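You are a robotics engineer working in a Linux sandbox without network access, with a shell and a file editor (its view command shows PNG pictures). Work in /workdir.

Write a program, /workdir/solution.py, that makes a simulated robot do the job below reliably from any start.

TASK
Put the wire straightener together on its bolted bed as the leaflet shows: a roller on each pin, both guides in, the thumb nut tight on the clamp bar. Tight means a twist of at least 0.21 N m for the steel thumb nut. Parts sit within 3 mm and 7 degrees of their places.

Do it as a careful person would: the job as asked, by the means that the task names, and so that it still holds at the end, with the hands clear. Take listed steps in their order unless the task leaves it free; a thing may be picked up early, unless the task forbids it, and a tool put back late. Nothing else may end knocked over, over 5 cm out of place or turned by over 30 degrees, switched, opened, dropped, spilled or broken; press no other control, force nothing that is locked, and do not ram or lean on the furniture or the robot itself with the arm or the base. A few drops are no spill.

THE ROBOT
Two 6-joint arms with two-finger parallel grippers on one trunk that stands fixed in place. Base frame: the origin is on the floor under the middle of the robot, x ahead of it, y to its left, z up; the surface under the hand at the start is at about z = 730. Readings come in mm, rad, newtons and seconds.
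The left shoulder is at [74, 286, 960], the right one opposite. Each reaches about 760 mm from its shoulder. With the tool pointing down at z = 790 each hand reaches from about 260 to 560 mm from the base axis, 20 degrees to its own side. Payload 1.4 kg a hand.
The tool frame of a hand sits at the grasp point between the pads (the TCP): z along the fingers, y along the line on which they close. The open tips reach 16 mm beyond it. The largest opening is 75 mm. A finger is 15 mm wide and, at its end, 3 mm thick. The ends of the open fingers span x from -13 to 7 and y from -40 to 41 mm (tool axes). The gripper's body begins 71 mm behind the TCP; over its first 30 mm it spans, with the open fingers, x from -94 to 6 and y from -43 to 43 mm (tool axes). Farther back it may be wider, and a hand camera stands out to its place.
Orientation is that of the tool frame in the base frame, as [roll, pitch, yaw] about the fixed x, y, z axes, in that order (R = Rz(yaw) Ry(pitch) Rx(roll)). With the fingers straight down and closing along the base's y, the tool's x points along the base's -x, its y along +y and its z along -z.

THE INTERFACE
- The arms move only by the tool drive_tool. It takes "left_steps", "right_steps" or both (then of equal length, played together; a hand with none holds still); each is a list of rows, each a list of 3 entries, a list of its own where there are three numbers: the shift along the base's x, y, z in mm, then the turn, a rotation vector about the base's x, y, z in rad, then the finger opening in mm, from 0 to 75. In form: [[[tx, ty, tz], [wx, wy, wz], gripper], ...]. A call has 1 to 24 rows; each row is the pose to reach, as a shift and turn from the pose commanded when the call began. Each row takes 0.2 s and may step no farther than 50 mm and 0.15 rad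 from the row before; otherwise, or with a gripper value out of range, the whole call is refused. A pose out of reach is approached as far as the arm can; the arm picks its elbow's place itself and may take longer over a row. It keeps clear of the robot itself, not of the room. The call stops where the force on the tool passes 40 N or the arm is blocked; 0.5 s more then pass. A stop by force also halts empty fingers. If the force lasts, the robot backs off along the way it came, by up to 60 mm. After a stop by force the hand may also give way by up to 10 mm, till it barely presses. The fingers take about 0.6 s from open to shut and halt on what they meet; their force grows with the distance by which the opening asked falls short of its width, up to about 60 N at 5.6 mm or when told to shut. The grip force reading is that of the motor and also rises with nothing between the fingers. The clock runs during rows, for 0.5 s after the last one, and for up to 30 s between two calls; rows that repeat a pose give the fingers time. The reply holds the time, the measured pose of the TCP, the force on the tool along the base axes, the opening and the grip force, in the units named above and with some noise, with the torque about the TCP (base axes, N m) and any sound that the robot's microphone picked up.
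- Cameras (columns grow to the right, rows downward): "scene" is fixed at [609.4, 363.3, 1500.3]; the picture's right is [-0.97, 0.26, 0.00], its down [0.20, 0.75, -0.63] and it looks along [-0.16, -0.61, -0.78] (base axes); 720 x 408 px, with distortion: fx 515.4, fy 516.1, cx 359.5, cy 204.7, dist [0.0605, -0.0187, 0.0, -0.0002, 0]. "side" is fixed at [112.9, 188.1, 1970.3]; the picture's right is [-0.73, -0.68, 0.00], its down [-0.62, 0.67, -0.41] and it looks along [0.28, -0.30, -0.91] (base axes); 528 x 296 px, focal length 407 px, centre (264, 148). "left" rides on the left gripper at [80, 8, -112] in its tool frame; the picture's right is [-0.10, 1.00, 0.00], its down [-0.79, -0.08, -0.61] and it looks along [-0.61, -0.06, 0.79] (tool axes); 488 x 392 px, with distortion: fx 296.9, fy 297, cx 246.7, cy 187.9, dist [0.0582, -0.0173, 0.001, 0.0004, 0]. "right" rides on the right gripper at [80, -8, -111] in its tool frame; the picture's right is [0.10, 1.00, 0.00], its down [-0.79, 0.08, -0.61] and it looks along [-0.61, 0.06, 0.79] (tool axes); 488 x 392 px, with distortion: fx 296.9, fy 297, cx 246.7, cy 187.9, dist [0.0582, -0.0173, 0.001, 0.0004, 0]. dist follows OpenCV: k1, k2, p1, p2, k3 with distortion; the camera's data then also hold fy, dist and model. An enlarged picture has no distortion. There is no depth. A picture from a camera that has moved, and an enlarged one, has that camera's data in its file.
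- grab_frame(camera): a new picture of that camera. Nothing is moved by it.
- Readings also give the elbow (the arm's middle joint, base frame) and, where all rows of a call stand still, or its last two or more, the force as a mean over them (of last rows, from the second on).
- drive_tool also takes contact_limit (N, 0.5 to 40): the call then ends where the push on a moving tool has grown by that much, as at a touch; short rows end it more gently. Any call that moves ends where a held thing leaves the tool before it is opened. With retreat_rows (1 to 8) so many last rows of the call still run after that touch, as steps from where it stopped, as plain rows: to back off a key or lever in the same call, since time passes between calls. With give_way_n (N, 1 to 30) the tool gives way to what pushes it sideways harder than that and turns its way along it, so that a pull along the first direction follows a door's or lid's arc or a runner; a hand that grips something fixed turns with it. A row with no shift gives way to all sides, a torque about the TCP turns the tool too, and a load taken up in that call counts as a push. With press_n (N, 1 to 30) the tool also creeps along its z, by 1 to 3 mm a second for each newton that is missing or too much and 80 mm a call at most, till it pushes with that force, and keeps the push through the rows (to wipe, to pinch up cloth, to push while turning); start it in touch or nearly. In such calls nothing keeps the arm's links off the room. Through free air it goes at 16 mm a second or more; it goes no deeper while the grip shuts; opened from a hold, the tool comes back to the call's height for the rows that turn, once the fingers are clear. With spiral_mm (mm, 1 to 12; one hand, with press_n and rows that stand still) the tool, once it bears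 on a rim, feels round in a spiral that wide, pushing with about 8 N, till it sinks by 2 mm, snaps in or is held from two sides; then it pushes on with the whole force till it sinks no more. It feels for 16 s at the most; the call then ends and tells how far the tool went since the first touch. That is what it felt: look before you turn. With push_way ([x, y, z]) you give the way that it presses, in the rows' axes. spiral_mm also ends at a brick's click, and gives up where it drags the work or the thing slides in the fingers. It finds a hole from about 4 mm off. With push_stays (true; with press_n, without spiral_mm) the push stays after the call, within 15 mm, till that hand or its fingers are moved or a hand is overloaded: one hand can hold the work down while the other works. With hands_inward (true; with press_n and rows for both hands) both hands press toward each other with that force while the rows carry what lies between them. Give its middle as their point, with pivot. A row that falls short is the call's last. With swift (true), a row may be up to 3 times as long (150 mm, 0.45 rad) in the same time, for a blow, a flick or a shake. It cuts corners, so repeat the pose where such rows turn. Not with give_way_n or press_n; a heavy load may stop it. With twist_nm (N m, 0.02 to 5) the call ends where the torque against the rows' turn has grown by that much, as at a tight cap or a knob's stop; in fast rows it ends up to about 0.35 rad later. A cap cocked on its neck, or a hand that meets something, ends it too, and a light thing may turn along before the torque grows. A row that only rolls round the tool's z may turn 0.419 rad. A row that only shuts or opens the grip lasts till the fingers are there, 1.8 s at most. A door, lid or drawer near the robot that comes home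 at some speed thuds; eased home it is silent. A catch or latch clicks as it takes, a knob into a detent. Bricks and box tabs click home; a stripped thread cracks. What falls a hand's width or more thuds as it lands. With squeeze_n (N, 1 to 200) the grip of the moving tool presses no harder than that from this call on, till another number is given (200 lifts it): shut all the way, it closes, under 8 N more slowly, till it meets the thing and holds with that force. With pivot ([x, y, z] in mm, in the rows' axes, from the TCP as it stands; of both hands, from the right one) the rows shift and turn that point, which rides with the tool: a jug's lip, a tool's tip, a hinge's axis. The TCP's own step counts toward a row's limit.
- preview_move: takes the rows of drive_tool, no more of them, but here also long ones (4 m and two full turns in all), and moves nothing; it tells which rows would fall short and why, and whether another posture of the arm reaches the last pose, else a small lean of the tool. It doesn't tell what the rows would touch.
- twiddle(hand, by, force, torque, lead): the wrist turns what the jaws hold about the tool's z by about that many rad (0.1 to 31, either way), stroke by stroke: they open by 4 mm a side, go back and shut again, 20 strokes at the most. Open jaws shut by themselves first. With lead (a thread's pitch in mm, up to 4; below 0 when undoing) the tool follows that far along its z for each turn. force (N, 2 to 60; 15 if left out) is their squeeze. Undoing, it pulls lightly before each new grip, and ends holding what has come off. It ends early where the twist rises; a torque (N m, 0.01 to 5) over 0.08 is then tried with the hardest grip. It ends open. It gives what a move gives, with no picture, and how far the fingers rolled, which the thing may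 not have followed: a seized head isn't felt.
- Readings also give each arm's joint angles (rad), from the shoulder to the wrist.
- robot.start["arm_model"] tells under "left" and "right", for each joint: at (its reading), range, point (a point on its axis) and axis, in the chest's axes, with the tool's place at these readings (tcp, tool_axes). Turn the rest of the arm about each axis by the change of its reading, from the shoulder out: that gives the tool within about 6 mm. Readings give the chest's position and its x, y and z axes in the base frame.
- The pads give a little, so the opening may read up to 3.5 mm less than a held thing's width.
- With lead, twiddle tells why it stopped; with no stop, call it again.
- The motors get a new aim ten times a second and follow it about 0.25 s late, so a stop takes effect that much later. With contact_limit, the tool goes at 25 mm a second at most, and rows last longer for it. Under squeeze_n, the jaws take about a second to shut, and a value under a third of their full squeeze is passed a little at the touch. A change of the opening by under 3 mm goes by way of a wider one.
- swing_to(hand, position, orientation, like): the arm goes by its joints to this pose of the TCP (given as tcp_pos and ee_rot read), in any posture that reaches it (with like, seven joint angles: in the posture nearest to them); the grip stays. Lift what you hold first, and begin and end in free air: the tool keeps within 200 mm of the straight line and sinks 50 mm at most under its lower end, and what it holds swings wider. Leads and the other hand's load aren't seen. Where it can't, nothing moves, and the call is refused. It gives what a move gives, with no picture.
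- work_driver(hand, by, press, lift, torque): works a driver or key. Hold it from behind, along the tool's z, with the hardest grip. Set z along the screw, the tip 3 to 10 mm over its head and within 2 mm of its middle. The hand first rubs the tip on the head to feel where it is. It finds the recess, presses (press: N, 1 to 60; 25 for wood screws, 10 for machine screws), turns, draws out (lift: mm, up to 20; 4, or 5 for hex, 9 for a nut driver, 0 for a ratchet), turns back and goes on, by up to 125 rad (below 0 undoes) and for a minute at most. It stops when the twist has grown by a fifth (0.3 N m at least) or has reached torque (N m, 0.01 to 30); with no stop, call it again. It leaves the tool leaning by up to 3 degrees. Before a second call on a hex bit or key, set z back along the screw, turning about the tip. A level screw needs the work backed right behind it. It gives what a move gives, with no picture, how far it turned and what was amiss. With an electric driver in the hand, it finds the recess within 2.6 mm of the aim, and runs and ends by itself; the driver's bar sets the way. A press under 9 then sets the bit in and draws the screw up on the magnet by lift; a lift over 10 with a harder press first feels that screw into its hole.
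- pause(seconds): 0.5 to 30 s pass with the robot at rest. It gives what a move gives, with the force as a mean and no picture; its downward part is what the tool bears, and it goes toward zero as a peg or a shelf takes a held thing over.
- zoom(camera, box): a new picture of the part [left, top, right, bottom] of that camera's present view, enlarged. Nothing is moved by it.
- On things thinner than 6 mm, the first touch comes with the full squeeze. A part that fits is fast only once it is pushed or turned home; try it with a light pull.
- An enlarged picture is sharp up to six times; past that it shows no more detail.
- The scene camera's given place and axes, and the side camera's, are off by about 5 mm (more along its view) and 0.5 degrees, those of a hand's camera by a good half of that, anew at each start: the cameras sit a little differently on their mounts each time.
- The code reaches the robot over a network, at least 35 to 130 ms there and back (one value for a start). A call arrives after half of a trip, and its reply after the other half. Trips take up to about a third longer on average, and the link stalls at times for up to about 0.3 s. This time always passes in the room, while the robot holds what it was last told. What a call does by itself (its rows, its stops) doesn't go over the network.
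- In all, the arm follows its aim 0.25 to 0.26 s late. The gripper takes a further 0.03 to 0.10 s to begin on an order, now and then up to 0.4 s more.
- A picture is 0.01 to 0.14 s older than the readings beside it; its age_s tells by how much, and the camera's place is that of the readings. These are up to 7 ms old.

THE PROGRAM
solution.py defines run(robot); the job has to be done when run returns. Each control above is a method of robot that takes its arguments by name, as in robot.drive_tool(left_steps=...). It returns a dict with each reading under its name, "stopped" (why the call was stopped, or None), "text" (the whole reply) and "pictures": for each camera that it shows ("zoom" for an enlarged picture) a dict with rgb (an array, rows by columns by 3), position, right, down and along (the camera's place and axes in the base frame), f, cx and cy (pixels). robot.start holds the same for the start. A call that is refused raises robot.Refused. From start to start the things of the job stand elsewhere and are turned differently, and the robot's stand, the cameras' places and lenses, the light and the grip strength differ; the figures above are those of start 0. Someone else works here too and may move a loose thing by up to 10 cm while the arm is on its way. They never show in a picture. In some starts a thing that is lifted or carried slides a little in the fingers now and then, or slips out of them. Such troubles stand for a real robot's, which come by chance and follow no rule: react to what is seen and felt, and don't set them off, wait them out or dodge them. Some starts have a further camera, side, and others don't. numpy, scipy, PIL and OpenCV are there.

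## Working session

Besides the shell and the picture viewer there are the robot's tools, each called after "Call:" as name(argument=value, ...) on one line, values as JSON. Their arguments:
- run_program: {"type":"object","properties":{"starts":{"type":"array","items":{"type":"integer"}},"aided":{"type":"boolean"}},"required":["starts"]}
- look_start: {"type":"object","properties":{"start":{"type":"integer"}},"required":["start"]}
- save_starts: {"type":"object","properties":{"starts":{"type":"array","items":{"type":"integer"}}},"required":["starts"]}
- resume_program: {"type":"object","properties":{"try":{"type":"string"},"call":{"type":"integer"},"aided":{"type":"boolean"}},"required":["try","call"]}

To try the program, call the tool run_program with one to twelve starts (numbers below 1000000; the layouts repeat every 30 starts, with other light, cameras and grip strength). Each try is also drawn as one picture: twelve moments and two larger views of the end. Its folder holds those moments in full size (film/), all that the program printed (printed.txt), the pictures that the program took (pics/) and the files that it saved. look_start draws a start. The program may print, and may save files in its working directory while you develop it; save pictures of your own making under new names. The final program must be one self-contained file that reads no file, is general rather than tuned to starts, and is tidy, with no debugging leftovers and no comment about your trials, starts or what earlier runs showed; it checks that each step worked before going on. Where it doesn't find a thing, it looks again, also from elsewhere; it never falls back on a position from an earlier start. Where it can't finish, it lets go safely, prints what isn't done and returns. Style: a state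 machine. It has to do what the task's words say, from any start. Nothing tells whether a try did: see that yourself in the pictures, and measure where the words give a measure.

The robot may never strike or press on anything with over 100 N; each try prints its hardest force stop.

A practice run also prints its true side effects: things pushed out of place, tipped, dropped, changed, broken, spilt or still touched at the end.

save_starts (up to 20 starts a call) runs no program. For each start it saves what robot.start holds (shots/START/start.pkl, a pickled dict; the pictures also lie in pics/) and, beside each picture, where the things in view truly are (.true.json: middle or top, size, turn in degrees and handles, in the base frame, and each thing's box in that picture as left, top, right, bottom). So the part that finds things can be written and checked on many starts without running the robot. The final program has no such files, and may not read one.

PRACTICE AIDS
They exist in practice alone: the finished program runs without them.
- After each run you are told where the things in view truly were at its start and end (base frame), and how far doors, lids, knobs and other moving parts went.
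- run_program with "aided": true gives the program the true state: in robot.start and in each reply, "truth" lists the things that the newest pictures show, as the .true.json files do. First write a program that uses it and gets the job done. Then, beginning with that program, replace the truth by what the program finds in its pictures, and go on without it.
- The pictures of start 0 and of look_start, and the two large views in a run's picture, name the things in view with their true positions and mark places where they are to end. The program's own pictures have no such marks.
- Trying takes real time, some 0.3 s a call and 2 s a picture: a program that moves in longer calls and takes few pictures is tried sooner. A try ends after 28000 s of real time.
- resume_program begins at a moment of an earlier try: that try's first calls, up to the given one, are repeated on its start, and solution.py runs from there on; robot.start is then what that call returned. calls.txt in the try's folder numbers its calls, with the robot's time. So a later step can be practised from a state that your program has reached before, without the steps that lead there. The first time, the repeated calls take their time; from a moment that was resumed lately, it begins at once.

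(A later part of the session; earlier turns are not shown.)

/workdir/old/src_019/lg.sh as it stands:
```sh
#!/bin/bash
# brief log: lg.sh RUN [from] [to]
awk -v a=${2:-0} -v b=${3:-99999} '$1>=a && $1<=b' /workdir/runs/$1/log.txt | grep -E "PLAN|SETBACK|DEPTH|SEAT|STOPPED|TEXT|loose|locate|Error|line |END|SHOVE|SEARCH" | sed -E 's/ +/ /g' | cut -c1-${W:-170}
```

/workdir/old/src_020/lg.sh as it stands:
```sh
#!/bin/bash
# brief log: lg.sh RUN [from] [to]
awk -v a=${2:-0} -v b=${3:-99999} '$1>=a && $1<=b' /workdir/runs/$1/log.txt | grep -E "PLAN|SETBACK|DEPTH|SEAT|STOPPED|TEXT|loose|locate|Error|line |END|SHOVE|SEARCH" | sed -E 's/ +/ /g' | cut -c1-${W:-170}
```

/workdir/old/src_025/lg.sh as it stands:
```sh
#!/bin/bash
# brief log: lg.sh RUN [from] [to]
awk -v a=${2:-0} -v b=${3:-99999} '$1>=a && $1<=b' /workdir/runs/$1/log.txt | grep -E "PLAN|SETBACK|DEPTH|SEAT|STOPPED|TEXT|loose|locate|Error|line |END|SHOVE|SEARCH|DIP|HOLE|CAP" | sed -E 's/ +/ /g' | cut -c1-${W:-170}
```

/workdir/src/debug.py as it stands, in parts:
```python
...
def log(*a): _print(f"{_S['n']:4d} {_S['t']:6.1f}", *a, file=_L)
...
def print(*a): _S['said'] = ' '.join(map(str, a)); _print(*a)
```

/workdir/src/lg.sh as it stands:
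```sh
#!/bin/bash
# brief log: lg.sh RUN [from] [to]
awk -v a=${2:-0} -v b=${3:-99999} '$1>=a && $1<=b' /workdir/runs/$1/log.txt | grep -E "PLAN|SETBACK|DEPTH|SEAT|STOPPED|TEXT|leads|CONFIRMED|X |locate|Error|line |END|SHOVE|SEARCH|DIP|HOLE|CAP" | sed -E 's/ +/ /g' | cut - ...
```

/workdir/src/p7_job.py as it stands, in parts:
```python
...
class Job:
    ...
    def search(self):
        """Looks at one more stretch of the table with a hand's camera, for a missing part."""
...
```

```bash
cd /workdir; W=210 src/lg.sh 026_start0 | grep -v DEPTH
```

```text
 33 56.0 leads missing
 33 56.0 PLAN pin right cost 0.5 width 10 pick (-8.8 -175.0 57.0 yaw -170 lean 25.0) place (-38.2 50.1 57.5 yaw -139 lean 24.8) seat
 36 79.2 locate pin pic 37 score 0.55 [0.3 -0.9 -1.1 | 0.1 0.0 2.3] (-6.0 -175.5 31.4 yaw 91 lean 0.5)
 38 80.8 locate pin pic 39 score 0.53 [-1.3 0.2 0.6 | 0.1 -0.0 3.9] (-7.3 -175.4 32.0 yaw 95 lean 0.4)
 44 89.8 X DROP at row 1 of 12
 46 92.4 SETBACK Setback in CARRY: the held thing left the tool (test) truth [ -42.6 -178.3 33. ] yaw -91 tilt 0
 57 103.5 leads pin~ -27,-240,5 0.67; pin~ -23,-218,31 0.64; pin~ -20,-206,46 0.63; missing pin
 62 130.1 CONFIRMED pin~ -29,-242,4 0.55;truth [ -25.3 -245.3 5. ] yaw -6 tilt 90
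 62 130.1 PLAN pin right cost 7.0 width 10 pick (-29.7 -249.9 17.1 yaw 85 lean 35.0) place (-146.4 199.0 28.7 yaw -120 lean 55.0) STOPOVER
 65 150.7 locate pin pic 66 score 0.61 [-0.9 2.1 -1.5 | 0.0 -0.0 -0.3] (-30.0 -240.2 2.9 yaw -5 lean 90.0)
 67 153.1 locate pin pic 68 score 0.62 [1.0 0.5 -0.0 | 0.0 -0.0 0.1] (-29.0 -239.7 2.9 yaw 175 lean 90.0)
 71 158.5 SETBACK Setback in GRASP: the fingers missed the pin truth [ -26.3 -244.3 5. ] yaw 174 tilt 90
 82 172.0 leads rol -65,-335,7 0.78; pin~ -29,-239,5 0.67; pin~ -22,-205,46 0.64; pin~ -24,-217,32 0.63; missing roller pin
 87 199.3 CONFIRMED rol -69,-338,5 0.72;truth [ -63.9 -339.4 7. ] yaw -99 tilt 0
 91 209.3 CONFIRMED pin~ -32,-241,5 0.53;truth [ -26.3 -244.3 5. ] yaw 174 tilt 90
 91 209.3 PLAN pin right cost 9.7 width 10 pick (-32.3 -248.9 17.1 yaw 85 lean 35.0) place (-28.9 201.1 28.7 yaw -135 lean 55.0) STOPOVER
 94 228.9 locate pin pic 95 score 0.61 [-0.5 2.0 -1.9 | -0.0 -0.0 179.7] (-32.1 -239.2 2.7 yaw -5 lean 90.0)
 96 231.3 locate pin pic 97 score 0.62 [1.2 0.7 0.2 | 0.0 -0.0 0.0] (-30.9 -238.5 2.9 yaw -5 lean 90.0)
 100 236.7 SETBACK Setback in GRASP: the fingers missed the pin truth [ -29.3 -242.3 5. ] yaw 173 tilt 90
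 111 250.3 leads rol -61,-333,7 0.77; pin~ -25,-215,33 0.68; pin~ -30,-237,5 0.68; pin~ -26,-217,17 0.51; missing roller pin
 116 280.7 CONFIRMED rol -64,-335,5 0.73;truth [ -58.9 -337.4 7. ] yaw -99 tilt 0
 120 290.5 CONFIRMED pin~ -33,-240,4 0.60;truth [ -29.3 -242.3 5. ] yaw 173 tilt 90
 120 290.5 PLAN pin right cost 12.6 width 10 pick (-33.9 -248.0 17.1 yaw 83 lean 35.0) place (-112.2 257.3 28.7 yaw -100 lean 55.0) STOPOVER
 123 310.8 locate pin pic 124 score 0.64 [-0.6 2.0 -1.1 | 0.0 -0.0 -0.2] (-33.6 -238.4 3.1 yaw 173 lean 90.0)
 125 313.2 locate pin pic 126 score 0.62 [0.7 0.6 -0.3 | 0.0 -0.0 0.1] (-32.9 -237.8 2.8 yaw -7 lean 90.0)
 129 318.9 SETBACK Setback in GRASP: the fingers missed the pin truth [ -29.3 -242.3 5. ] yaw 173 tilt 90
 140 332.6 leads rol -59,-333,7 0.78; pin~ -26,-214,33 0.69; pin~ -31,-237,5 0.66; pin~ -4,-182,32 0.47; missing roller pin
 145 361.8 CONFIRMED rol -62,-334,5 0.73;truth [ -56.9 -337.4 7. ] yaw -99 tilt 0
 149 371.8 CONFIRMED pin~ -34,-239,4 0.60;truth [ -29.3 -242.3 5. ] yaw 173 tilt 90
 149 371.8 PLAN pin right cost 15.1 width 10 pick (-35.8 -258.3 17.6 yaw 83 lean 30.0) place (-179.4 20.6 40.0 yaw -135 lean 60.0) STOPOVER
 152 395.4 locate pin pic 153 score 0.62 [-0.9 1.7 -1.1 | 0.0 -0.0 -0.1] (-34.4 -237.7 3.1 yaw -7 lean 90.0)
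 154 397.9 locate pin pic 155 score 0.59 [0.9 0.2 -0.3 | -0.0 0.0 0.0] (-33.5 -237.6 2.8 yaw 173 lean 90.0)
 169 424.5 PLAN pin right cost 0.6 width 10 pick (-171.7 28.0 45.4 yaw -130 lean 25.0) place (-39.0 51.3 57.4 yaw -165 lean 25.0) seat
 171 427.8 locate pin pic 172 score 0.61 [1.4 3.4 -0.7 | 0.1 0.1 0.3] (-168.6 33.4 20.3 yaw -45 lean 0.1)
 173 429.6 locate pin pic 174 score 0.48 [-1.9 -2.0 2.4 | 0.1 0.1 0.8] (-170.5 31.5 22.7 yaw -44 lean 0.3)
 193 453.7 SEAT pin pic 194 sup 0.56 shown 0.69 [-0.3 -0.2 0.5 | 0.1 0.0 -0.0] ev 6 True truth [-36.7 47.7 31. ] yaw -143 tilt 180
 193 453.7 PLAN guide left cost 1.8 width 16 pick (72.5 76.4 39.3 yaw 127 lean 30.0) place (-21.5 102.5 51.2 yaw 90 lean 29.9) seat
 197 466.8 locate guide pic 198 score 0.73 [1.3 -2.3 -2.2 | 0.1 0.1 180.0] (75.9 71.3 16.0 yaw 127 lean 0.1)
 199 469.0 locate guide pic 200 score 0.72 [0.1 0.5 0.4 | -0.0 0.1 0.4] (76.0 71.7 16.4 yaw 128 lean 0.2)
 206 478.9 X DROP at row 1 of 11
 208 481.5 SETBACK Setback in CARRY: the held thing left the tool (test) truth [98.2 68.3 5. ] yaw -70 tilt 90
 219 491.4 leads rol -59,-333,7 0.78; gui~ 98,71,5 0.73; gui~ 81,-151,18 0.44; gui~ 72,59,8 0.41; rol~ 74,88,16 0.38; rol~ 61,89,16 0.38; missing roller guide
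 224 525.2 CONFIRMED rol -62,-336,4 0.72;truth [ -56.9 -337.4 7. ] yaw -99 tilt 0
 230 542.4 CONFIRMED gui~ 101,71,4 0.72;truth [98.2 68.3 5. ] yaw -70 tilt 90
 232 546.9 locate guide pic 233 score 0.72 [-0.9 -1.0 -0.7 | 0.0 0.0 179.8] (100.4 70.1 3.6 yaw 101 lean 90.0)
 232 546.9 HOLE pic 233 lead 0.426 [ 1. -0. 0.]
 232 546.9 PLAN guide left cost 35.7 width 16 pick (90.9 70.4 18.8 yaw 178 lean 30.0) place (-179.2 272.5 20.2 yaw 165 lean 30.0) STOPOVER
 234 550.6 locate guide pic 235 score 0.73 [-1.7 2.5 3.3 | -0.1 0.1 -179.7] (98.7 72.6 6.9 yaw 0 lean 89.9)
 236 553.2 locate guide pic 237 score 0.71 [-2.4 -0.1 -1.0 | 0.0 0.0 -0.4] (96.3 72.4 5.9 yaw -3 lean 89.9)
 250 575.7 PLAN guide left cost 6.2 width 16 pick (-162.6 268.0 17.1 yaw 165 lean 35.0) place (-31.7 213.1 25.7 yaw 165 lean 55.0) STOPOVER
 252 581.2 locate guide pic 253 score 0.32 [-4.0 2.0 -5.8 | -0.1 0.1 179.8] (-174.0 272.0 -0.8 yaw 148 lean 89.9)
 252 581.2 SETBACK Setback in APPROACH: the guide is not where it was truth [-167.7 265.1 5. ] yaw -15 tilt 90
 263 590.7 leads rol -59,-333,7 0.79; gui~ 10,-163,45 0.52; gui~ -1,-175,34 0.47; gui~ 76,-146,16 0.47; rol~ 61,87,24 0.39; missing roller guide
 268 628.2 CONFIRMED rol -62,-336,4 0.72;truth [ -56.9 -337.4 7. ] yaw -99 tilt 0
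 272 638.8 CONFIRMED
 276 660.3 CONFIRMED
 280 682.9 CONFIRMED
 280 682.9 PLAN guide right cost 0.7 width 16 pick (-269.4 -261.9 38.4 yaw -115 lean 5.0) place (-199.3 30.7 38.4 yaw -135 lean 5.1) STOPOVER
 282 694.9 locate guide pic 283 score 0.73 [-2.3 -3.5 -1.3 | -0.1 0.1 -175.5] (-272.2 -266.3 16.7 yaw 69 lean 0.1)
 284 697.0 locate guide pic 285 score 0.71 [0.0 1.5 -1.6 | 0.1 0.2 2.3] (-272.2 -264.8 15.1 yaw 71 lean 0.3)
 295 715.3 PLAN guide left cost 0.2 width 10 pick (-199.9 29.9 38.8 yaw 135 lean 10.0) place (-21.4 99.0 50.8 yaw -180 lean 10.0) seat
 299 726.9 locate guide pic 300 score 0.80 [1.7 -2.9 -2.7 | -0.1 0.1 -1.9] (-198.3 27.1 15.3 yaw 43 lean 0.1)
 301 728.9 locate guide pic 302 score 0.72 [-0.3 -0.0 0.3 | -0.0 0.1 -0.0] (-198.6 27.1 15.6 yaw -137 lean 0.3)
 321 753.2 SEAT guide pic 322 sup 0.72 shown 0.68 [0.6 0.2 -0.6 | 0.0 0.1 -0.9] ev 11 True truth [-20.9 94.8 28. ] yaw 90 tilt 0
 321 753.2 PLAN roller right cost 6.4 width 32 pick (-221.7 -118.4 18.1 yaw -80 lean 40.0) place (-167.1 -327.2 24.3 yaw 173 lean 50.0) STOPOVER
 326 767.6 locate roller pic 327 score 0.79 [-0.9 -1.2 3.4 | -0.1 0.0 -0.1] (-221.2 -127.8 10.0 yaw -0 lean 0.0)
 328 770.0 locate roller pic 329 score 0.78 [-0.9 1.0 -0.5 | -0.1 0.0 -0.1] (-222.1 -126.8 9.5 yaw -0 lean 0.1)
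 341 793.5 SETBACK Setback in SET_DOWN: forget it (test) truth [-150.9 -329.9 16. ] yaw 80 tilt 90
 352 804.2 leads rol -59,-333,7 0.78; gui~ -34,81,38 0.58; gui 10,-161,44 0.53; gui~ -37,72,16 0.48; rol~ -151,-325,16 0.43; rol~ 61,84,26 0.40; missing roller guide
 357 840.0 CONFIRMED rol -61,-336,4 0.71;truth [ -56.9 -337.4 7. ] yaw -99 tilt 0
 363 857.5 CONFIRMED gui~ -40,73,20 0.47;truth [-20.9 94.8 28. ] yaw 90 tilt 0
 369 896.4 CONFIRMED rol~ -156,-330,14 0.68;truth [-150.9 -329.9 16. ] yaw 80 tilt 90
 369 896.4 PLAN roller right cost 19.2 width 32 pick (-155.4 -329.7 26.8 yaw 170 lean 5.0) place (-227.9 26.1 27.8 yaw -167 lean 20.6) STOPOVER
 371 915.0 locate roller pic 372 score 0.68 [0.9 0.8 -0.7 | -0.2 0.0 -179.8] (-155.6 -328.8 13.5 yaw 81 lean 89.7)
 373 917.2 locate roller pic 374 score 0.69 [0.6 1.3 -0.4 | 0.0 0.1 0.1] (-155.0 -327.5 13.2 yaw 81 lean 89.5)
 384 936.8 PLAN roller left cost 5.9 width 32 pick (-220.1 32.7 27.1 yaw -165 lean 40.0) place (-0.9 241.9 17.3 yaw 170 lean 50.0) STOPOVER
 388 958.1 locate roller pic 389 score 0.66 [-2.5 0.6 1.8 | -0.0 0.1 -0.4] (-232.5 30.6 17.8 yaw -75 lean 89.9)
 390 961.0 locate roller pic 391 score 0.32 [6.1 -1.0 3.3 | 0.0 -0.0 0.3] (-226.4 29.6 21.1 yaw 105 lean 89.9)
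 402 982.9 PLAN roller left cost 0.0 width 32 pick (10.1 240.0 20.5 yaw 170 lean 10.0) place (-36.4 51.9 60.5 yaw 150 lean 10.0) seat
 404 986.1 locate roller pic 405 score 0.71 [0.4 0.7 -1.1 | 0.0 -0.0 0.0] (10.4 240.7 5.9 yaw 90 lean 0.0)
 406 988.3 locate roller pic 407 score 0.69 [0.6 0.1 -0.2 | 0.0 0.0 0.1] (11.0 240.8 5.8 yaw 90 lean 0.0)
 426 1010.7 SEAT roller pic 427 sup 0.69 shown 0.95 [0.2 0.1 -0.1 | 0.0 -0.0 0.0] ev 36 True truth [-36.7 47.7 33. ] yaw 78 tilt 180
 426 1010.7 PLAN thumb nut right cost 7.6 width 29 pick (80.4 -255.1 19.8 yaw 70 lean 35.0) place (-106.7 212.0 22.6 yaw -96 lean 55.1) STOPOVER
 430 1024.2 locate thumb nut pic 431 score 0.71 [-1.1 -1.6 -10.2 | 0.0 -0.0 -0.0] (81.9 -249.5 -3.6 yaw 0 lean 0.1)
 432 1026.6 locate thumb nut pic 433 score 0.59 [-0.2 2.5 5.0 | -0.0 -0.0 -0.2] (81.7 -246.9 1.5 yaw -0 lean 0.1)
 445 1052.7 PLAN thumb nut left cost 6.3 width 29 pick (-104.3 235.3 26.1 yaw -96 lean 40.0) place (-149.3 95.8 17.8 yaw 143 lean 50.0) STOPOVER
 449 1064.6 locate thumb nut pic 450 score 0.62 [-0.4 -2.7 0.9 | -0.0 -0.1 -179.9] (-105.7 222.4 15.9 yaw -6 lean 90.0)
 451 1067.0 locate thumb nut pic 452 score 0.49 [0.1 0.1 -1.4 | -0.0 0.0 0.5] (-105.7 222.5 14.4 yaw -5 lean 89.9)
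 455 1073.1 SETBACK Setback in GRASP: the fingers missed the thumb nut truth [-101.4 211.4 15. ] yaw 12 tilt 90
 466 1084.4 leads rol -59,-333,7 0.79; gui~ -34,81,38 0.61; gui~ -38,74,20 0.57; nut~ -190,120,28 0.52; gui 10,-161,44 0.51; nut~ 60,86,15 0.49; nut~ 173,-251,15 0.45; missing thumb nut roller guide
 471 1122.0 CONFIRMED rol -62,-336,4 0.72;truth [ -56.9 -337.4 7. ] yaw -99 tilt 0
 477 1139.8 CONFIRMED
 481 1166.9 CONFIRMED gui~ -40,73,19 0.52;truth [-20.9 94.8 28. ] yaw 90 tilt 0
 485 1197.8 CONFIRMED nut -203,117,21 0.59;truth [-106.4 210.4 14. ] yaw 12 tilt 90
 485 1197.8 X cannot lay
 485 1197.8 PLAN thumb nut left cost 1.4 width 29 pick (-205.4 119.9 35.8 yaw 130 lean 30.0) place (35.0 1.8 72.3 yaw 149 lean 30.1) seat
 487 1217.2 locate thumb nut pic 488 score 0.59 [0.4 8.6 -4.1 | -0.0 -0.0 0.1] (-202.7 125.8 16.9 yaw 1 lean 0.0)
 487 1217.2 PLAN thumb nut left cost 1.0 width 29 pick (-205.0 128.5 35.7 yaw 130 lean 30.0) place (35.0 1.8 72.3 yaw 149 lean 30.0) seat
 489 1219.4 locate thumb nut pic 490 score 0.60 [-0.0 0.8 -4.4 | -0.1 -0.0 0.1] (-202.8 126.6 16.5 yaw 1 lean 0.0)
 491 1221.5 locate thumb nut pic 492 score 0.54 [0.9 -2.3 -3.4 | -0.1 -0.1 0.3] (-201.8 124.4 13.1 yaw 1 lean 0.1)
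 494 1225.9 SETBACK Setback in GRASP: the fingers missed the thumb nut truth [-106.4 210.4 14. ] yaw 12 tilt 90
 505 1235.4 leads rol -59,-333,7 0.79; rol -146,55,7 0.75; gui~ -34,81,38 0.62; gui~ -38,74,20 0.58; gui 10,-161,44 0.51; nut~ 60,86,15 0.49; nut~ 178,-242,15 0.46; nut~ -6,95,41 0.37; missing thumb nut roller 
 510 1274.4 CONFIRMED rol -62,-336,4 0.72;truth [ -56.9 -337.4 7. ] yaw -99 tilt 0
 516 1292.1 CONFIRMED rol -148,54,7 0.73;truth [-145.7 50.2 7. ] yaw -178 tilt 0
 520 1302.8 CONFIRMED
 520 1302.8 CAP
 525 1337.2 END cpu 471
```

```bash
cd /workdir && W=190 src/lg.sh 026_start17 | grep -v DEPTH
```

```text
 35 55.3 leads missing
 35 55.3 PLAN pin right cost 0.1 width 10 pick (-17.5 -202.4 56.8 yaw -170 lean 15.0) place (-37.1 51.4 57.3 yaw -139 lean 15.3) seat
 38 83.7 locate pin pic 39 score 0.62 [-0.0 -0.8 -1.2 | -0.0 0.0 0.1] (-16.8 -203.1 31.4 yaw 69 lean 0.3)
 40 85.3 locate pin pic 41 score 0.60 [-0.1 0.4 0.1 | -0.1 0.0 1.8] (-16.8 -202.7 31.5 yaw 71 lean 0.4)
 45 92.9 X DROP at row 1 of 13
 47 95.5 SETBACK Setback in CARRY: the held thing left the tool (test) truth [ -23.1 -185.7 33. ] yaw -121 tilt 0
 60 106.2 leads pin -17,-202,32 0.72; pin -97,41,57 0.70; pin -11,-191,46 0.56; missing pin
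 65 137.3 CONFIRMED pin -20,-204,33 0.59;truth [ -23.1 -185.7 33. ] yaw -121 tilt 0
 65 137.3 PLAN pin right cost 0.2 width 10 pick (-159.1 -147.2 57.0 yaw -160 lean 15.0) place (-37.4 51.7 57.3 yaw -169 lean 15.3) seat
 67 152.7 locate pin pic 68 score 0.60 [-0.1 0.6 -1.0 | 0.1 -0.0 -1.0] (-158.4 -146.3 31.8 yaw 68 lean 0.4)
 67 152.7 X DONE pin truth [-163.6 -129.5 33. ] yaw -111 tilt 0
 67 152.7 PLAN guide right cost 1.0 width 10 pick (-122.4 21.1 39.3 yaw -144 lean 25.0) place (-24.1 99.0 51.3 yaw 180 lean 25.0) seat
 69 155.6 locate guide pic 70 score 0.68 [1.9 2.2 0.1 | -0.0 -0.0 -1.9] (-118.3 24.9 18.1 yaw -56 lean 0.1)
 71 157.5 locate guide pic 72 score 0.70 [0.6 0.5 -0.5 | 0.1 0.1 1.4] (-117.7 25.4 17.7 yaw 125 lean 0.2)
 76 164.6 X DROP at row 1 of 11
 78 167.2 SETBACK Setback in CARRY: the held thing left the tool (test) truth [-123.3 40.1 18. ] yaw 125 tilt 0
 91 178.5 leads gui -120,23,18 0.80; gui -81,-165,44 0.49; gui~ -177,-335,20 0.46; missing guide
 96 206.6 CONFIRMED gui -118,24,17 0.69;truth [-123.3 40.1 18. ] yaw 125 tilt 0
 96 206.6 PLAN guide left cost 0.7 width 10 pick (-157.9 -0.2 39.1 yaw -174 lean 15.0) place (-22.3 99.0 51.1 yaw 180 lean 15.0) seat
 100 221.5 locate guide pic 101 score 0.79 [0.2 1.1 -0.8 | -0.0 0.0 176.4] (-157.0 0.9 17.2 yaw 92 lean 0.1)
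 102 223.5 locate guide pic 103 score 0.78 [0.3 0.1 -0.1 | 0.1 0.0 -0.2] (-156.7 1.0 17.1 yaw 92 lean 0.1)
 121 246.2 SEAT guide pic 122 sup 0.80 shown 0.63 [1.2 -0.0 -1.5 | -0.1 0.0 0.4] ev 14 True truth [-25.7 115.4 28. ] yaw -89 tilt 0
 121 246.2 PLAN roller right cost 6.5 width 32 pick (-271.3 -250.1 19.4 yaw 180 lean 40.0) place (-91.8 -280.7 23.8 yaw 115 lean 52.9) STOPOVER
 125 257.2 locate roller pic 126 score 0.78 [-5.9 -0.1 3.3 | 0.0 0.1 -0.6] (-285.5 -250.2 11.1 yaw -1 lean 0.1)
 127 259.8 locate roller pic 128 score 0.50 [1.5 -0.2 2.8 | -0.0 -0.0 0.4] (-284.0 -250.4 13.9 yaw -0 lean 0.1)
 135 272.7 PLAN roller right cost 3.4 width 32 pick (-274.1 -250.7 30.4 yaw 178 lean 37.9) place (-190.8 -243.7 23.6 yaw 158 lean 37.7) STOPOVER
 142 287.8 SETBACK Setback in SET_DOWN: forget it (test) truth [-203.4 -222.2 7. ] yaw 13 tilt 0
 155 297.7 leads rol -198,-241,7 0.79; rol~ -64,-169,41 0.30; missing roller
 160 316.2 CONFIRMED rol -202,-241,6 0.78;truth [-203.4 -222.2 7. ] yaw 13 tilt 0
 160 316.2 PLAN roller right cost 0.0 width 32 pick (-42.3 -360.1 20.7 yaw 170 lean 15.0) place (-37.1 51.5 60.7 yaw -140 lean 15.0) seat
 162 322.9 locate roller pic 163 score 0.74 [-3.4 -2.3 -0.6 | -0.1 0.0 -0.1] (-44.9 -362.5 6.3 yaw -0 lean 0.1)
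 162 322.9 X DONE roller truth [ -48.3 -342.5 7. ] yaw -82 tilt 0
 162 322.9 PLAN thumb nut right cost 6.1 width 29 pick (-202.9 -32.9 20.1 yaw -70 lean 40.0) place (-123.5 -268.1 23.1 yaw 154 lean 50.8) STOPOVER
 165 330.5 locate thumb nut pic 166 score 0.54 [-0.9 2.1 1.5 | 0.0 -0.0 0.0] (-201.0 -38.6 9.0 yaw -0 lean 0.1)
 167 332.9 locate thumb nut pic 168 score 0.59 [-0.7 -0.1 -4.2 | -0.0 -0.0 0.2] (-201.8 -38.7 4.8 yaw 0 lean 0.1)
 180 356.5 X cannot lay
 180 356.5 PLAN thumb nut right cost 19.6 width 15 pick (-110.7 -268.8 27.5 yaw -104 lean 5.0) place (-228.9 -60.0 27.5 yaw -180 lean 5.0) STOPOVER
 183 374.7 locate thumb nut pic 184 score 0.65 [2.3 3.1 0.5 | -0.1 0.0 -178.1] (-108.6 -266.8 15.5 yaw -102 lean 90.0)
 185 376.7 locate thumb nut pic 186 score 0.65 [1.0 0.5 -0.6 | 0.0 0.1 -0.1] (-107.6 -266.3 14.9 yaw -102 lean 89.9)
 197 396.9 PLAN thumb nut right cost 6.1 width 29 pick (-230.0 -51.7 26.1 yaw -90 lean 40.0) place (-87.8 172.2 15.8 yaw -135 lean 50.0) STOPOVER
 199 417.4 locate thumb nut pic 200 score 0.40 [-16.2 0.2 3.3 | -0.0 0.1 -175.6] (-246.2 -59.8 18.3 yaw -176 lean 89.9)
 199 417.4 PLAN thumb nut right cost 6.1 width 29 pick (-246.8 -51.5 26.1 yaw -86 lean 40.0) place (-87.8 172.2 15.8 yaw -135 lean 49.9) STOPOVER
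 201 434.1 locate thumb nut pic 202 score 0.68 [-1.6 1.4 4.8 | -0.0 -0.1 175.9] (-247.8 -58.4 19.8 yaw -180 lean 89.9)
 203 436.4 locate thumb nut pic 204 score 0.55 [-0.3 -0.2 0.5 | -0.0 0.0 -0.4] (-248.1 -58.6 20.3 yaw 180 lean 89.9)
 215 458.5 PLAN thumb nut right cost 0.5 width 29 pick (-81.7 178.0 22.4 yaw -130 lean 25.0) place (35.6 -1.1 72.4 yaw -155 lean 25.0) seat
 217 461.0 locate thumb nut pic 218 score 0.72 [3.4 3.8 4.4 | 0.0 -0.0 0.0] (-76.6 183.8 11.9 yaw 135 lean 0.0)
 217 461.0 X DONE thumb nut truth [-81.1 197.8 7. ] yaw 67 tilt 0
 222 470.7 END cpu 136
```

```bash
cd /workdir && python3 - <<'EOF'
import glob,re,collections
tot=collections.Counter();sl=collections.Counter()
for f in sorted(glob.glob('runs/*/log.txt')):
    L=open(f).read().split('\n');kind=None;picks=[];
    for l in L:
        m=re.search(r'PLAN (?:slide |clamp |thumb )?(\w+)',l)
        if m:kind=m.group(1)
        if re.search(r'^\s*\d+\s+[\d.]+ GRASP',l) and kind:picks.append(kind[:3])
        if re.search(r'SETBACK',l) and re.search('slipped|left the|no longer|lost',l) and 'test' not in l and picks: picks[-1]+='!'+re.search(r'in (\w+)',l).group(1)[:3]
    if picks:print(f.split('/')[1],' '.join(picks))
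EOF
grep -h "STOPPED" runs/*/log.txt | sed -E 's/^ *[0-9]+ +[0-9.]+ +//' | sort | uniq -c | sort -rn | head -20
```

```text
011_start0 blo bar pin
011_start1 blo bar pin pin rol gui gui
015_start0 blo bar nut
015_start1 blo bar nut
015_start17 blo bar nut
015_start4 blo bar nut
016_start0 blo
016_start1 blo
016_start11 gui
016_start12 pin
016_start17 blo
016_start2 gui
016_start3 gui
016_start4 nut nut
016_start5 nut
017_start0 blo bar nut
017_start11 gui
017_start12 pin rol rol gui
017_start17 blo bar nut
017_start2 gui
017_start4 blo
017_start5 pin rol gui
019_start0 blo bar nut pin pin pin pin pin pin pin
019_start7 blo blo blo blo
020_start0 blo bar nut pin pin pin pin pin rol rol rol rol rol rol rol rol rol rol rol rol rol rol
020_start1 blo blo!GRA
020_start12 blo bar nut pin pin pin pin pin rol!CAR rol rol rol rol rol rol rol rol rol rol rol rol rol gui gui
020_start2 blo!GRA blo bar!GRA bar nut pin pin pin pin pin rol rol rol!CAR rol rol rol rol!GRA rol rol rol rol rol!GRA rol rol rol rol rol gui gui!GRA
020_start4 blo bar nut nut pin pin pin pin pin rol rol rol!CAR rol rol rol rol rol rol gui gui
020_start5 blo blo bar nut!TIG!TIG!TIG!TIG!TIG!TIG!TIG pin pin pin pin pin rol rol rol rol rol rol rol rol rol rol rol rol rol rol rol rol
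020_start7 blo blo
020_start9 blo blo blo blo
021_start0 pin pin rol rol
021_start4 pin pin rol rol
022_start1 blo bar nut pin pin pin pin pin rol rol rol!GRA rol rol rol gui gui
022_start5 blo blo bar nut pin pin pin pin pin rol rol rol rol rol gui gui gui
022_start7 blo!GRA blo blo!GRA blo bar bar nut pin pin pin pin pin rol rol rol rol rol gui gui
024_start10 blo blo
024_start13 blo
024_start19 blo
024_start3 blo
024_start9 blo
025_start0 pin pin pin pin pin gui gui!SET
025_start11 pin pin pin pin pin pin pin pin gui gui gui gui
025_start17 pin pin pin pin pin pin pin pin pin gui gui gui gui
026_start0 pin pin pin pin pin pin gui gui gui gui rol rol rol rol nut nut nut
026_start17 pin pin gui gui rol rol nut nut nut nut
      8 STOPPED stopped in row 6 (right hand): the held thing left the tool; the commanded pose is now the measured one
      4 STOPPED stopped in row 3 (right hand): the arm was blocked; the commanded pose is now the measured one
      3 STOPPED stopped in row 7 (right hand): the held thing left the tool; the commanded pose is now the measured one
      3 STOPPED stopped in row 2 (right hand): it sank and bears again, or is held from two sides; the commanded pose is now the measured one
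      2 STOPPED stopped in row 4 (right hand): the arm was blocked (forearm on something outside); the commanded pose is now the measured one
      2 STOPPED stopped in row 2 (left hand): it sank and bears again, or is held from two sides; the commanded pose is now the measured one
      1 STOPPED stopped in row 7 (left hand): the held thing left the tool; the commanded pose is now the measured one
      1 STOPPED stopped in row 6 (left hand): the held thing left the tool; the commanded pose is now the measured one
      1 STOPPED stopped in row 5 (left hand): the held thing left the tool; the commanded pose is now the measured one
      1 STOPPED stopped in row 5 (left hand): the arm was blocked (arm near the other arm); the commanded pose is now the measured one
      1 STOPPED stopped in row 4 (right hand): the held thing left the tool; the commanded pose is now the measured one
      1 STOPPED stopped in row 4 (right hand): the arm was blocked (forearm on the other arm); the commanded pose is now the measured one
      1 STOPPED stopped in row 4 (left hand): the held thing left the tool; the commanded pose is now the measured one
      1 STOPPED stopped in row 3 (right hand): the arm was blocked (forearm on something outside); the commanded pose is now the measured one
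      1 STOPPED stopped in row 3 (left hand): the force on the tool passed its limit at 53 N (the readings are from after the stop) (hand on the other arm); the commanded pose is now the measured one
      1 STOPPED stopped in row 2 (right hand): the held thing left the tool; the commanded pose is now the measured one
      1 STOPPED stopped in row 2 (left hand): the arm was blocked (arm near the other arm); the commanded pose is now the measured one
      1 STOPPED stopped in row 18 (right hand): the held thing left the tool; the commanded pose is now the measured one
      1 STOPPED stopped in row 15 (left hand): the held thing left the tool; the commanded pose is now the measured one
      1 STOPPED stopped in row 13 (right hand): the arm was blocked; the commanded pose is now the measured one
```

```bash
cd /workdir && awk '($1>=65 && $1<=72) || ($1>=154 && $1<=170) || ($1>=451 && $1<=456)' runs/026_start0/log.txt | cut -c1-190; python3 src/rec.py 026_start0 66,68,126,253,391,452 1 3
```

```text
  65  150.7   locate pin pic 66 score 0.61 [-0.9 2.1 -1.5 | 0.0 -0.0 -0.3] (-30.0 -240.2 2.9 yaw -5 lean 90.0)
  65  150.7    truth [ -25.3 -245.3    5. ] yaw -6 tilt 90
  65  150.7 GRASP cpu 47
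  66  153.1   glide r (-30.7 -247.8 29.5 yaw 85 lean 35.0) miss [-0.6 -0.7 0.2 | -0.2 0.2 0.4] F [-0.2 -0.5  1.3] gap 18.2
  67  153.1   locate pin pic 68 score 0.62 [1.0 0.5 -0.0 | 0.0 -0.0 0.1] (-29.0 -239.7 2.9 yaw 175 lean 90.0)
  68  154.5   glide r (-29.7 -247.4 25.4 yaw 85 lean 35.3) miss [-0.3 -0.1 -0.6 | -0.1 -0.1 -0.1] F [-1.1  0.6  0.9] gap 18.2
  69  155.9   glide r (-29.7 -247.4 15.6 yaw 85 lean 35.3) miss [0.2 1.0 7.8 | 0.6 0.7 -0.3] F [-2.9 -1.3 14.1] gap 18.2
  70  157.3   glide r (-29.7 -247.4 15.6 yaw 85 lean 35.3) miss [-0.2 0.9 7.1 | 0.5 0.6 -0.4] F [-0.7 -1.3 18.5] gap 18.2
  71  158.5   fingers 0 -> 0.0 45.6 N, hand moved [-2.7 1.7 0.8 | 0.8 1.1 -0.3]
  71  158.5   SETBACK Setback in GRASP: the fingers missed the pin truth [ -26.3 -244.3    5. ] yaw 174 tilt 90
  71  158.5 RECOVER cpu 47
  72  159.7   fingers 6.0 -> 5.7 0.0 N, hand moved [2.0 0.0 0.4 | -0.0 -1.1 -0.0]
 154  397.9   locate pin pic 155 score 0.59 [0.9 0.2 -0.3 | -0.0 0.0 0.0] (-33.5 -237.6 2.8 yaw 173 lean 90.0)
 155  399.3   glide r (-35.8 -256.4 25.8 yaw 83 lean 30.0) miss [2.3 -0.6 2.0 | -0.1 -0.4 0.0] F [-1.7 -0.3  1.6] gap 17.7
 156  400.5   glide r (-35.8 -256.4 25.8 yaw 83 lean 30.0) miss [-1.0 0.1 -0.2 | -0.0 0.1 0.0] F [-0.9 -0.6  0.9] gap 17.7
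 157  401.9   glide r (-35.8 -256.4 16.1 yaw 83 lean 30.0) miss [3.6 -0.8 1.0 | -0.2 -0.5 -0.1] F [-1.4  0.2  0.5] gap 17.7
 158  403.1   glide r (-35.8 -256.4 16.1 yaw 83 lean 30.0) miss [-3.3 1.2 0.4 | 0.3 0.5 0.1] F [ 1.1 -0.8  0.2] gap 17.7
 159  404.3   fingers 0 -> 8.9 60.2 N, hand moved [0.3 0.1 0.3 | 0.0 0.1 -0.0]
 160  406.1   glide r (-35.8 -256.4 34.1 yaw 83 lean 30.0) miss [0.2 0.6 -0.1 | 0.3 0.5 -0.3] F [ 0.1  0.6 -2.4] gap 8.9
 161  407.8   glide r (-35.8 -256.4 88.9 yaw 83 lean 30.0) miss [1.3 -0.2 -1.2 | 0.0 0.4 -0.1] F [ 0.8 -0.7 -1.7] gap 8.9
 161  407.8 CARRY cpu 147
 163  416.1   travel r (-179.8 20.5 109.2 yaw -135 lean 59.6) miss [-3.3 -2.9 -2.1 | -0.2 0.5 0.2] F [-1.3 -0.3  1.5] gap 8.9
 163  416.1 SET_DOWN cpu 147
 164  416.1   HOLD pin pic 165 sups 0.59/10 0.60/11 0.52/7 0.21/-7 change [0.9 0.2 1.5 | -0.1 -0.7 0.4] now (-173.4 28.4 87.0 yaw -45 lean 0.8) truth [-173.5   21.    86. ] yaw -108 tilt 179
 165  418.3   glide r (-180.1 19.9 48.9 yaw -135 lean 59.0) miss [1.9 1.5 1.6 | 0.1 -0.0 0.0] F [-1.2 -2.1  2.2] gap 8.9
 167  421.5   fingers 21.914448812196127 -> 21.8 0.1 N, hand moved [0.2 0.5 0.3 | -0.1 -0.2 -0.3]
 168  422.9   glide r (-179.9 22.3 61.4 yaw -134 lean 60.2) miss [-0.0 1.5 1.2 | 0.5 -0.4 0.4] F [ 0.5  1.3 -2.9] gap 21.8
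 169  424.5   glide r (-179.9 22.3 98.8 yaw -134 lean 60.2) miss [0.9 -0.0 1.5 | 0.0 -0.2 -0.2] F [-0.1  0.5 -3.5] gap 21.8
 169  424.5 CHOOSE cpu 147
 169  424.5   PLAN pin right cost 0.6 width 10 pick (-171.7 28.0 45.4 yaw -130 lean 25.0) place (-39.0 51.3 57.4 yaw -165 lean 25.0) seat
 169  424.5 APPROACH cpu 147
 170  427.8   travel r (-184.3 13.0 87.4 yaw -130 lean 25.0) miss [-0.8 0.7 -0.1 | 0.0 -0.2 0.2] F [-2.2 -1.8 -0.2] gap 17.6
 451 1067.0   locate thumb nut pic 452 score 0.49 [0.1 0.1 -1.4 | -0.0 0.0 0.5] (-105.7 222.5 14.4 yaw -5 lean 89.9)
 452 1068.4   glide l (-104.7 232.6 46.1 yaw -95 lean 39.8) miss [-0.8 -0.1 -1.3 | -0.1 0.1 -0.2] F [-0.3  0.   1. ] gap 37.0
 453 1070.3   glide l (-104.7 232.7 25.5 yaw -95 lean 39.7) miss [2.4 -0.6 10.0 | -0.4 1.7 1.2] F [ 2.6  3.8 22.6] gap 36.9
 454 1071.9   glide l (-104.7 232.7 25.5 yaw -95 lean 39.7) miss [0.5 -1.1 10.3 | -1.3 2.3 1.7] F [ 4.3  4.5 28.9] gap 36.8
 455 1073.1   fingers 0 -> 0.2 46.2 N, hand moved [-11.2 -2.5 3.1 | -1.4 3.7 0.3]
 455 1073.1   SETBACK Setback in GRASP: the fingers missed the thumb nut truth [-101.4  211.4   15. ] yaw 12 tilt 90
 455 1073.1 RECOVER cpu 327
 456 1074.3   fingers 6.2 -> 6.3 0.4 N, hand moved [3.9 -0.1 -0.2 | -0.2 -1.5 -0.1]
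```

View /tmp/a.png

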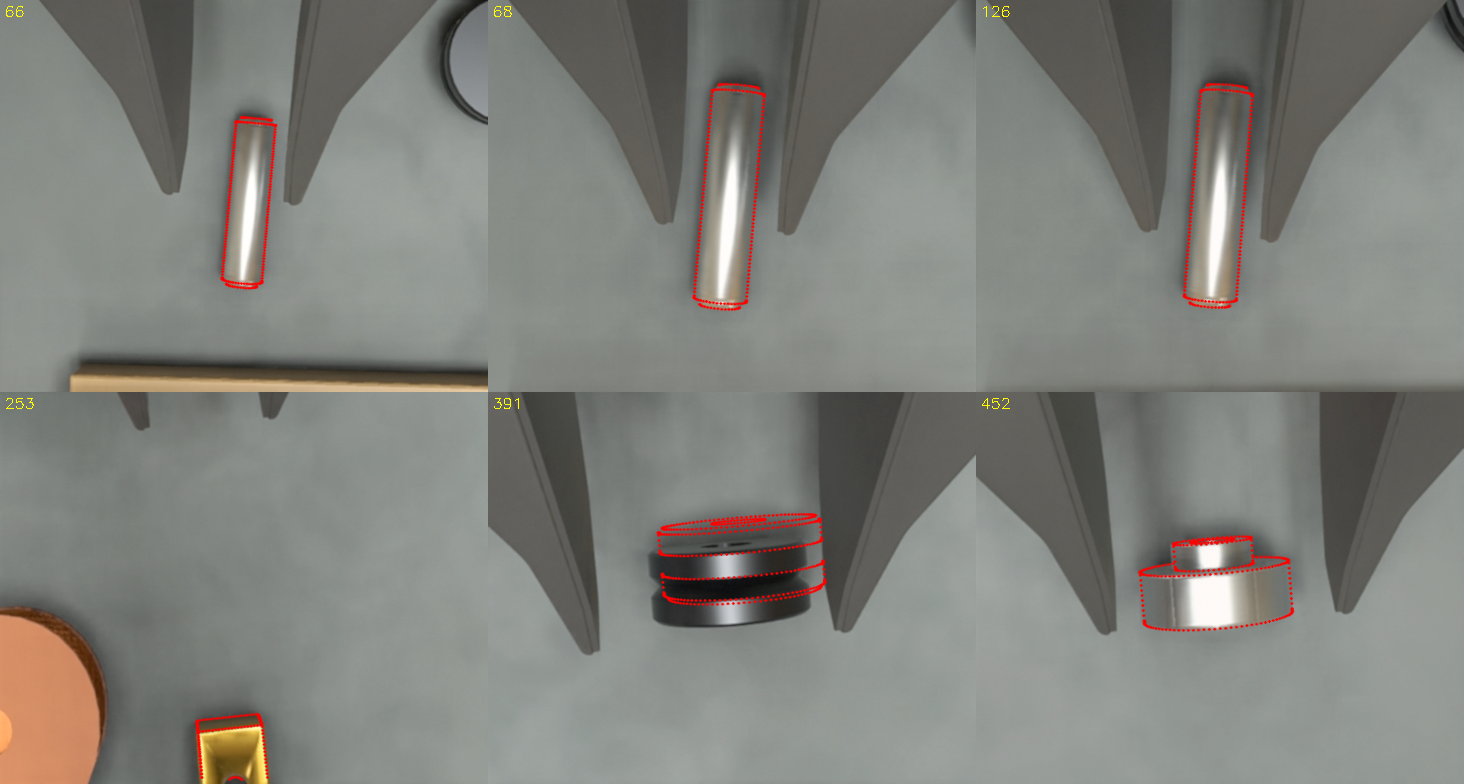

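```bash
cd /workdir && for r in 025_start0 025_start11 025_start17 026_start0 026_start17; do echo == $r; grep -B1 -E "fingers 0 ->" runs/$r/log.txt | grep glide | awk '{l=$0; match(l,/lean [0-9.]+/); v=substr(l,RSTART+5,RLENGTH-5)+0; if (v>28) print l}' | cut -c1-150; done; ls runs/026_start0/film | head -20
```

```text
== 025_start0
 181  394.9   glide r (65.3 65.9 32.6 yaw -134 lean 45.1) miss [-0.7 -0.9 2.7 | -0.3 0.6 -0.4] F [ 0.8  0.8 17. ] gap 17.8
 311  667.5   glide l (30.6 54.3 27.3 yaw -148 lean 30.0) miss [-1.8 1.3 0.9 | 0.3 0.4 -0.1] F [ 1.8 -2.6  6.7] gap 43.6
== 025_start11
  70  162.7   glide r (33.5 -86.5 26.8 yaw -167 lean 49.9) miss [-1.7 -1.0 -1.0 | -0.4 0.5 0.0] F [-5.4 -1.3  7.8] gap 17.6
 269  589.4   glide l (-8.1 -138.0 16.3 yaw 180 lean 49.3) miss [-0.6 0.9 -0.8 | 0.3 0.2 -0.0] F [-3.4  4.3  1.5] gap 18.2
 406  844.5   glide l (-191.6 74.2 21.6 yaw 71 lean 34.7) miss [0.8 -0.7 0.6 | 0.0 -0.3 0.1] F [ 0.  -0.9  0. ] gap 23.6
== 025_start17
  68  155.6   glide r (-36.6 -5.2 50.3 yaw 104 lean 29.4) miss [-0.2 0.1 1.7 | 0.1 -0.1 0.1] F [ 0.  -0.8  1. ] gap 18.7
  91  218.0   glide r (-36.5 -0.5 41.6 yaw -74 lean 51.1) miss [-0.1 0.1 1.3 | 0.0 0.2 -0.1] F [-1.7  0.6  2.2] gap 18.2
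 493  786.3   glide r (5.4 4.1 27.0 yaw -135 lean 34.8) miss [-0.1 -0.0 0.6 | 0.0 -0.0 0.0] F [-2.7 -1.2  3.5] gap 18.2
== 026_start0
  70  157.3   glide r (-29.7 -247.4 15.6 yaw 85 lean 35.3) miss [-0.2 0.9 7.1 | 0.5 0.6 -0.4] F [-0.7 -1.3 18.5] gap 18.2
  99  235.5   glide r (-31.6 -246.2 15.4 yaw 85 lean 35.2) miss [-0.3 1.3 7.3 | 0.7 0.5 -0.3] F [-0.6 -0.9 20.2] gap 17.5
 128  317.6   glide r (-33.8 -245.3 15.8 yaw 83 lean 34.3) miss [1.0 1.0 5.8 | 0.5 -0.1 -0.2] F [-0.6  0.3 17. ] gap 17.9
 158  403.1   glide r (-35.8 -256.4 16.1 yaw 83 lean 30.0) miss [-3.3 1.2 0.4 | 0.3 0.5 0.1] F [ 1.1 -0.8  0.2] gap 17.7
 204  475.8   glide l (73.9 74.5 37.6 yaw 128 lean 30.0) miss [1.5 -0.1 1.5 | 0.1 -0.1 0.1] F [-2.7  0.9  0.5] gap 23.5
 241  559.9   glide l (86.8 72.8 21.1 yaw 178 lean 29.8) miss [0.4 -0.2 1.5 | -0.0 -0.1 -0.0] F [-5.8  3.8  1.2] gap 23.9
 331  774.2   glide r (-223.5 -118.7 21.1 yaw -80 lean 39.9) miss [0.9 1.4 1.1 | -0.0 0.0 -0.1] F [0.5 1.3 5.6] gap 40.2
 393  965.9   glide l (-222.5 33.2 28.8 yaw -166 lean 40.7) miss [0.6 -0.9 0.4 | -0.1 -0.0 0.1] F [-0.3  0.1  1.3] gap 39.7
 435 1030.8   glide r (79.1 -254.1 14.6 yaw 70 lean 34.7) miss [-0.6 2.0 -0.4 | 0.8 0.1 0.1] F [ 1.1 -1.5  1.3] gap 37.0
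 454 1071.9   glide l (-104.7 232.7 25.5 yaw -95 lean 39.7) miss [0.5 -1.1 10.3 | -1.3 2.3 1.7] F [ 4.3  4.5 28.9] gap 36.8
 493 1224.7   glide l (-204.2 127.1 27.9 yaw 130 lean 30.2) miss [0.3 -0.7 -0.9 | -0.0 0.2 -0.0] F [0.4 0.3 2.4] gap 36.9
== 026_start17
 130  263.8   glide r (-275.7 -250.6 25.5 yaw -180 lean 40.0) miss [1.0 -0.2 0.7 | -0.1 -0.0 0.0] F [-1.1 -0.8  0.9] gap 39.8
 170  337.2   glide r (-204.6 -30.9 17.4 yaw -70 lean 40.2) miss [-1.4 -1.9 6.4 | -0.7 0.6 0.0] F [ 2.4  5.8 19.6] gap 36.3
 206  440.9   glide r (-248.1 -50.4 31.4 yaw -90 lean 39.9) miss [-0.4 -0.8 -0.9 | -0.1 0.1 0.1] F [ 1.7  2.5 -1.1] gap 36.8
00_0s.png
01_32s.png
02_92s.png
03_157s.png
04_239s.png
05_333s.png
06_518s.png
07_697s.png
08_852s.png
09_1002s.png
10_1225s.png
11_1337s.png
```

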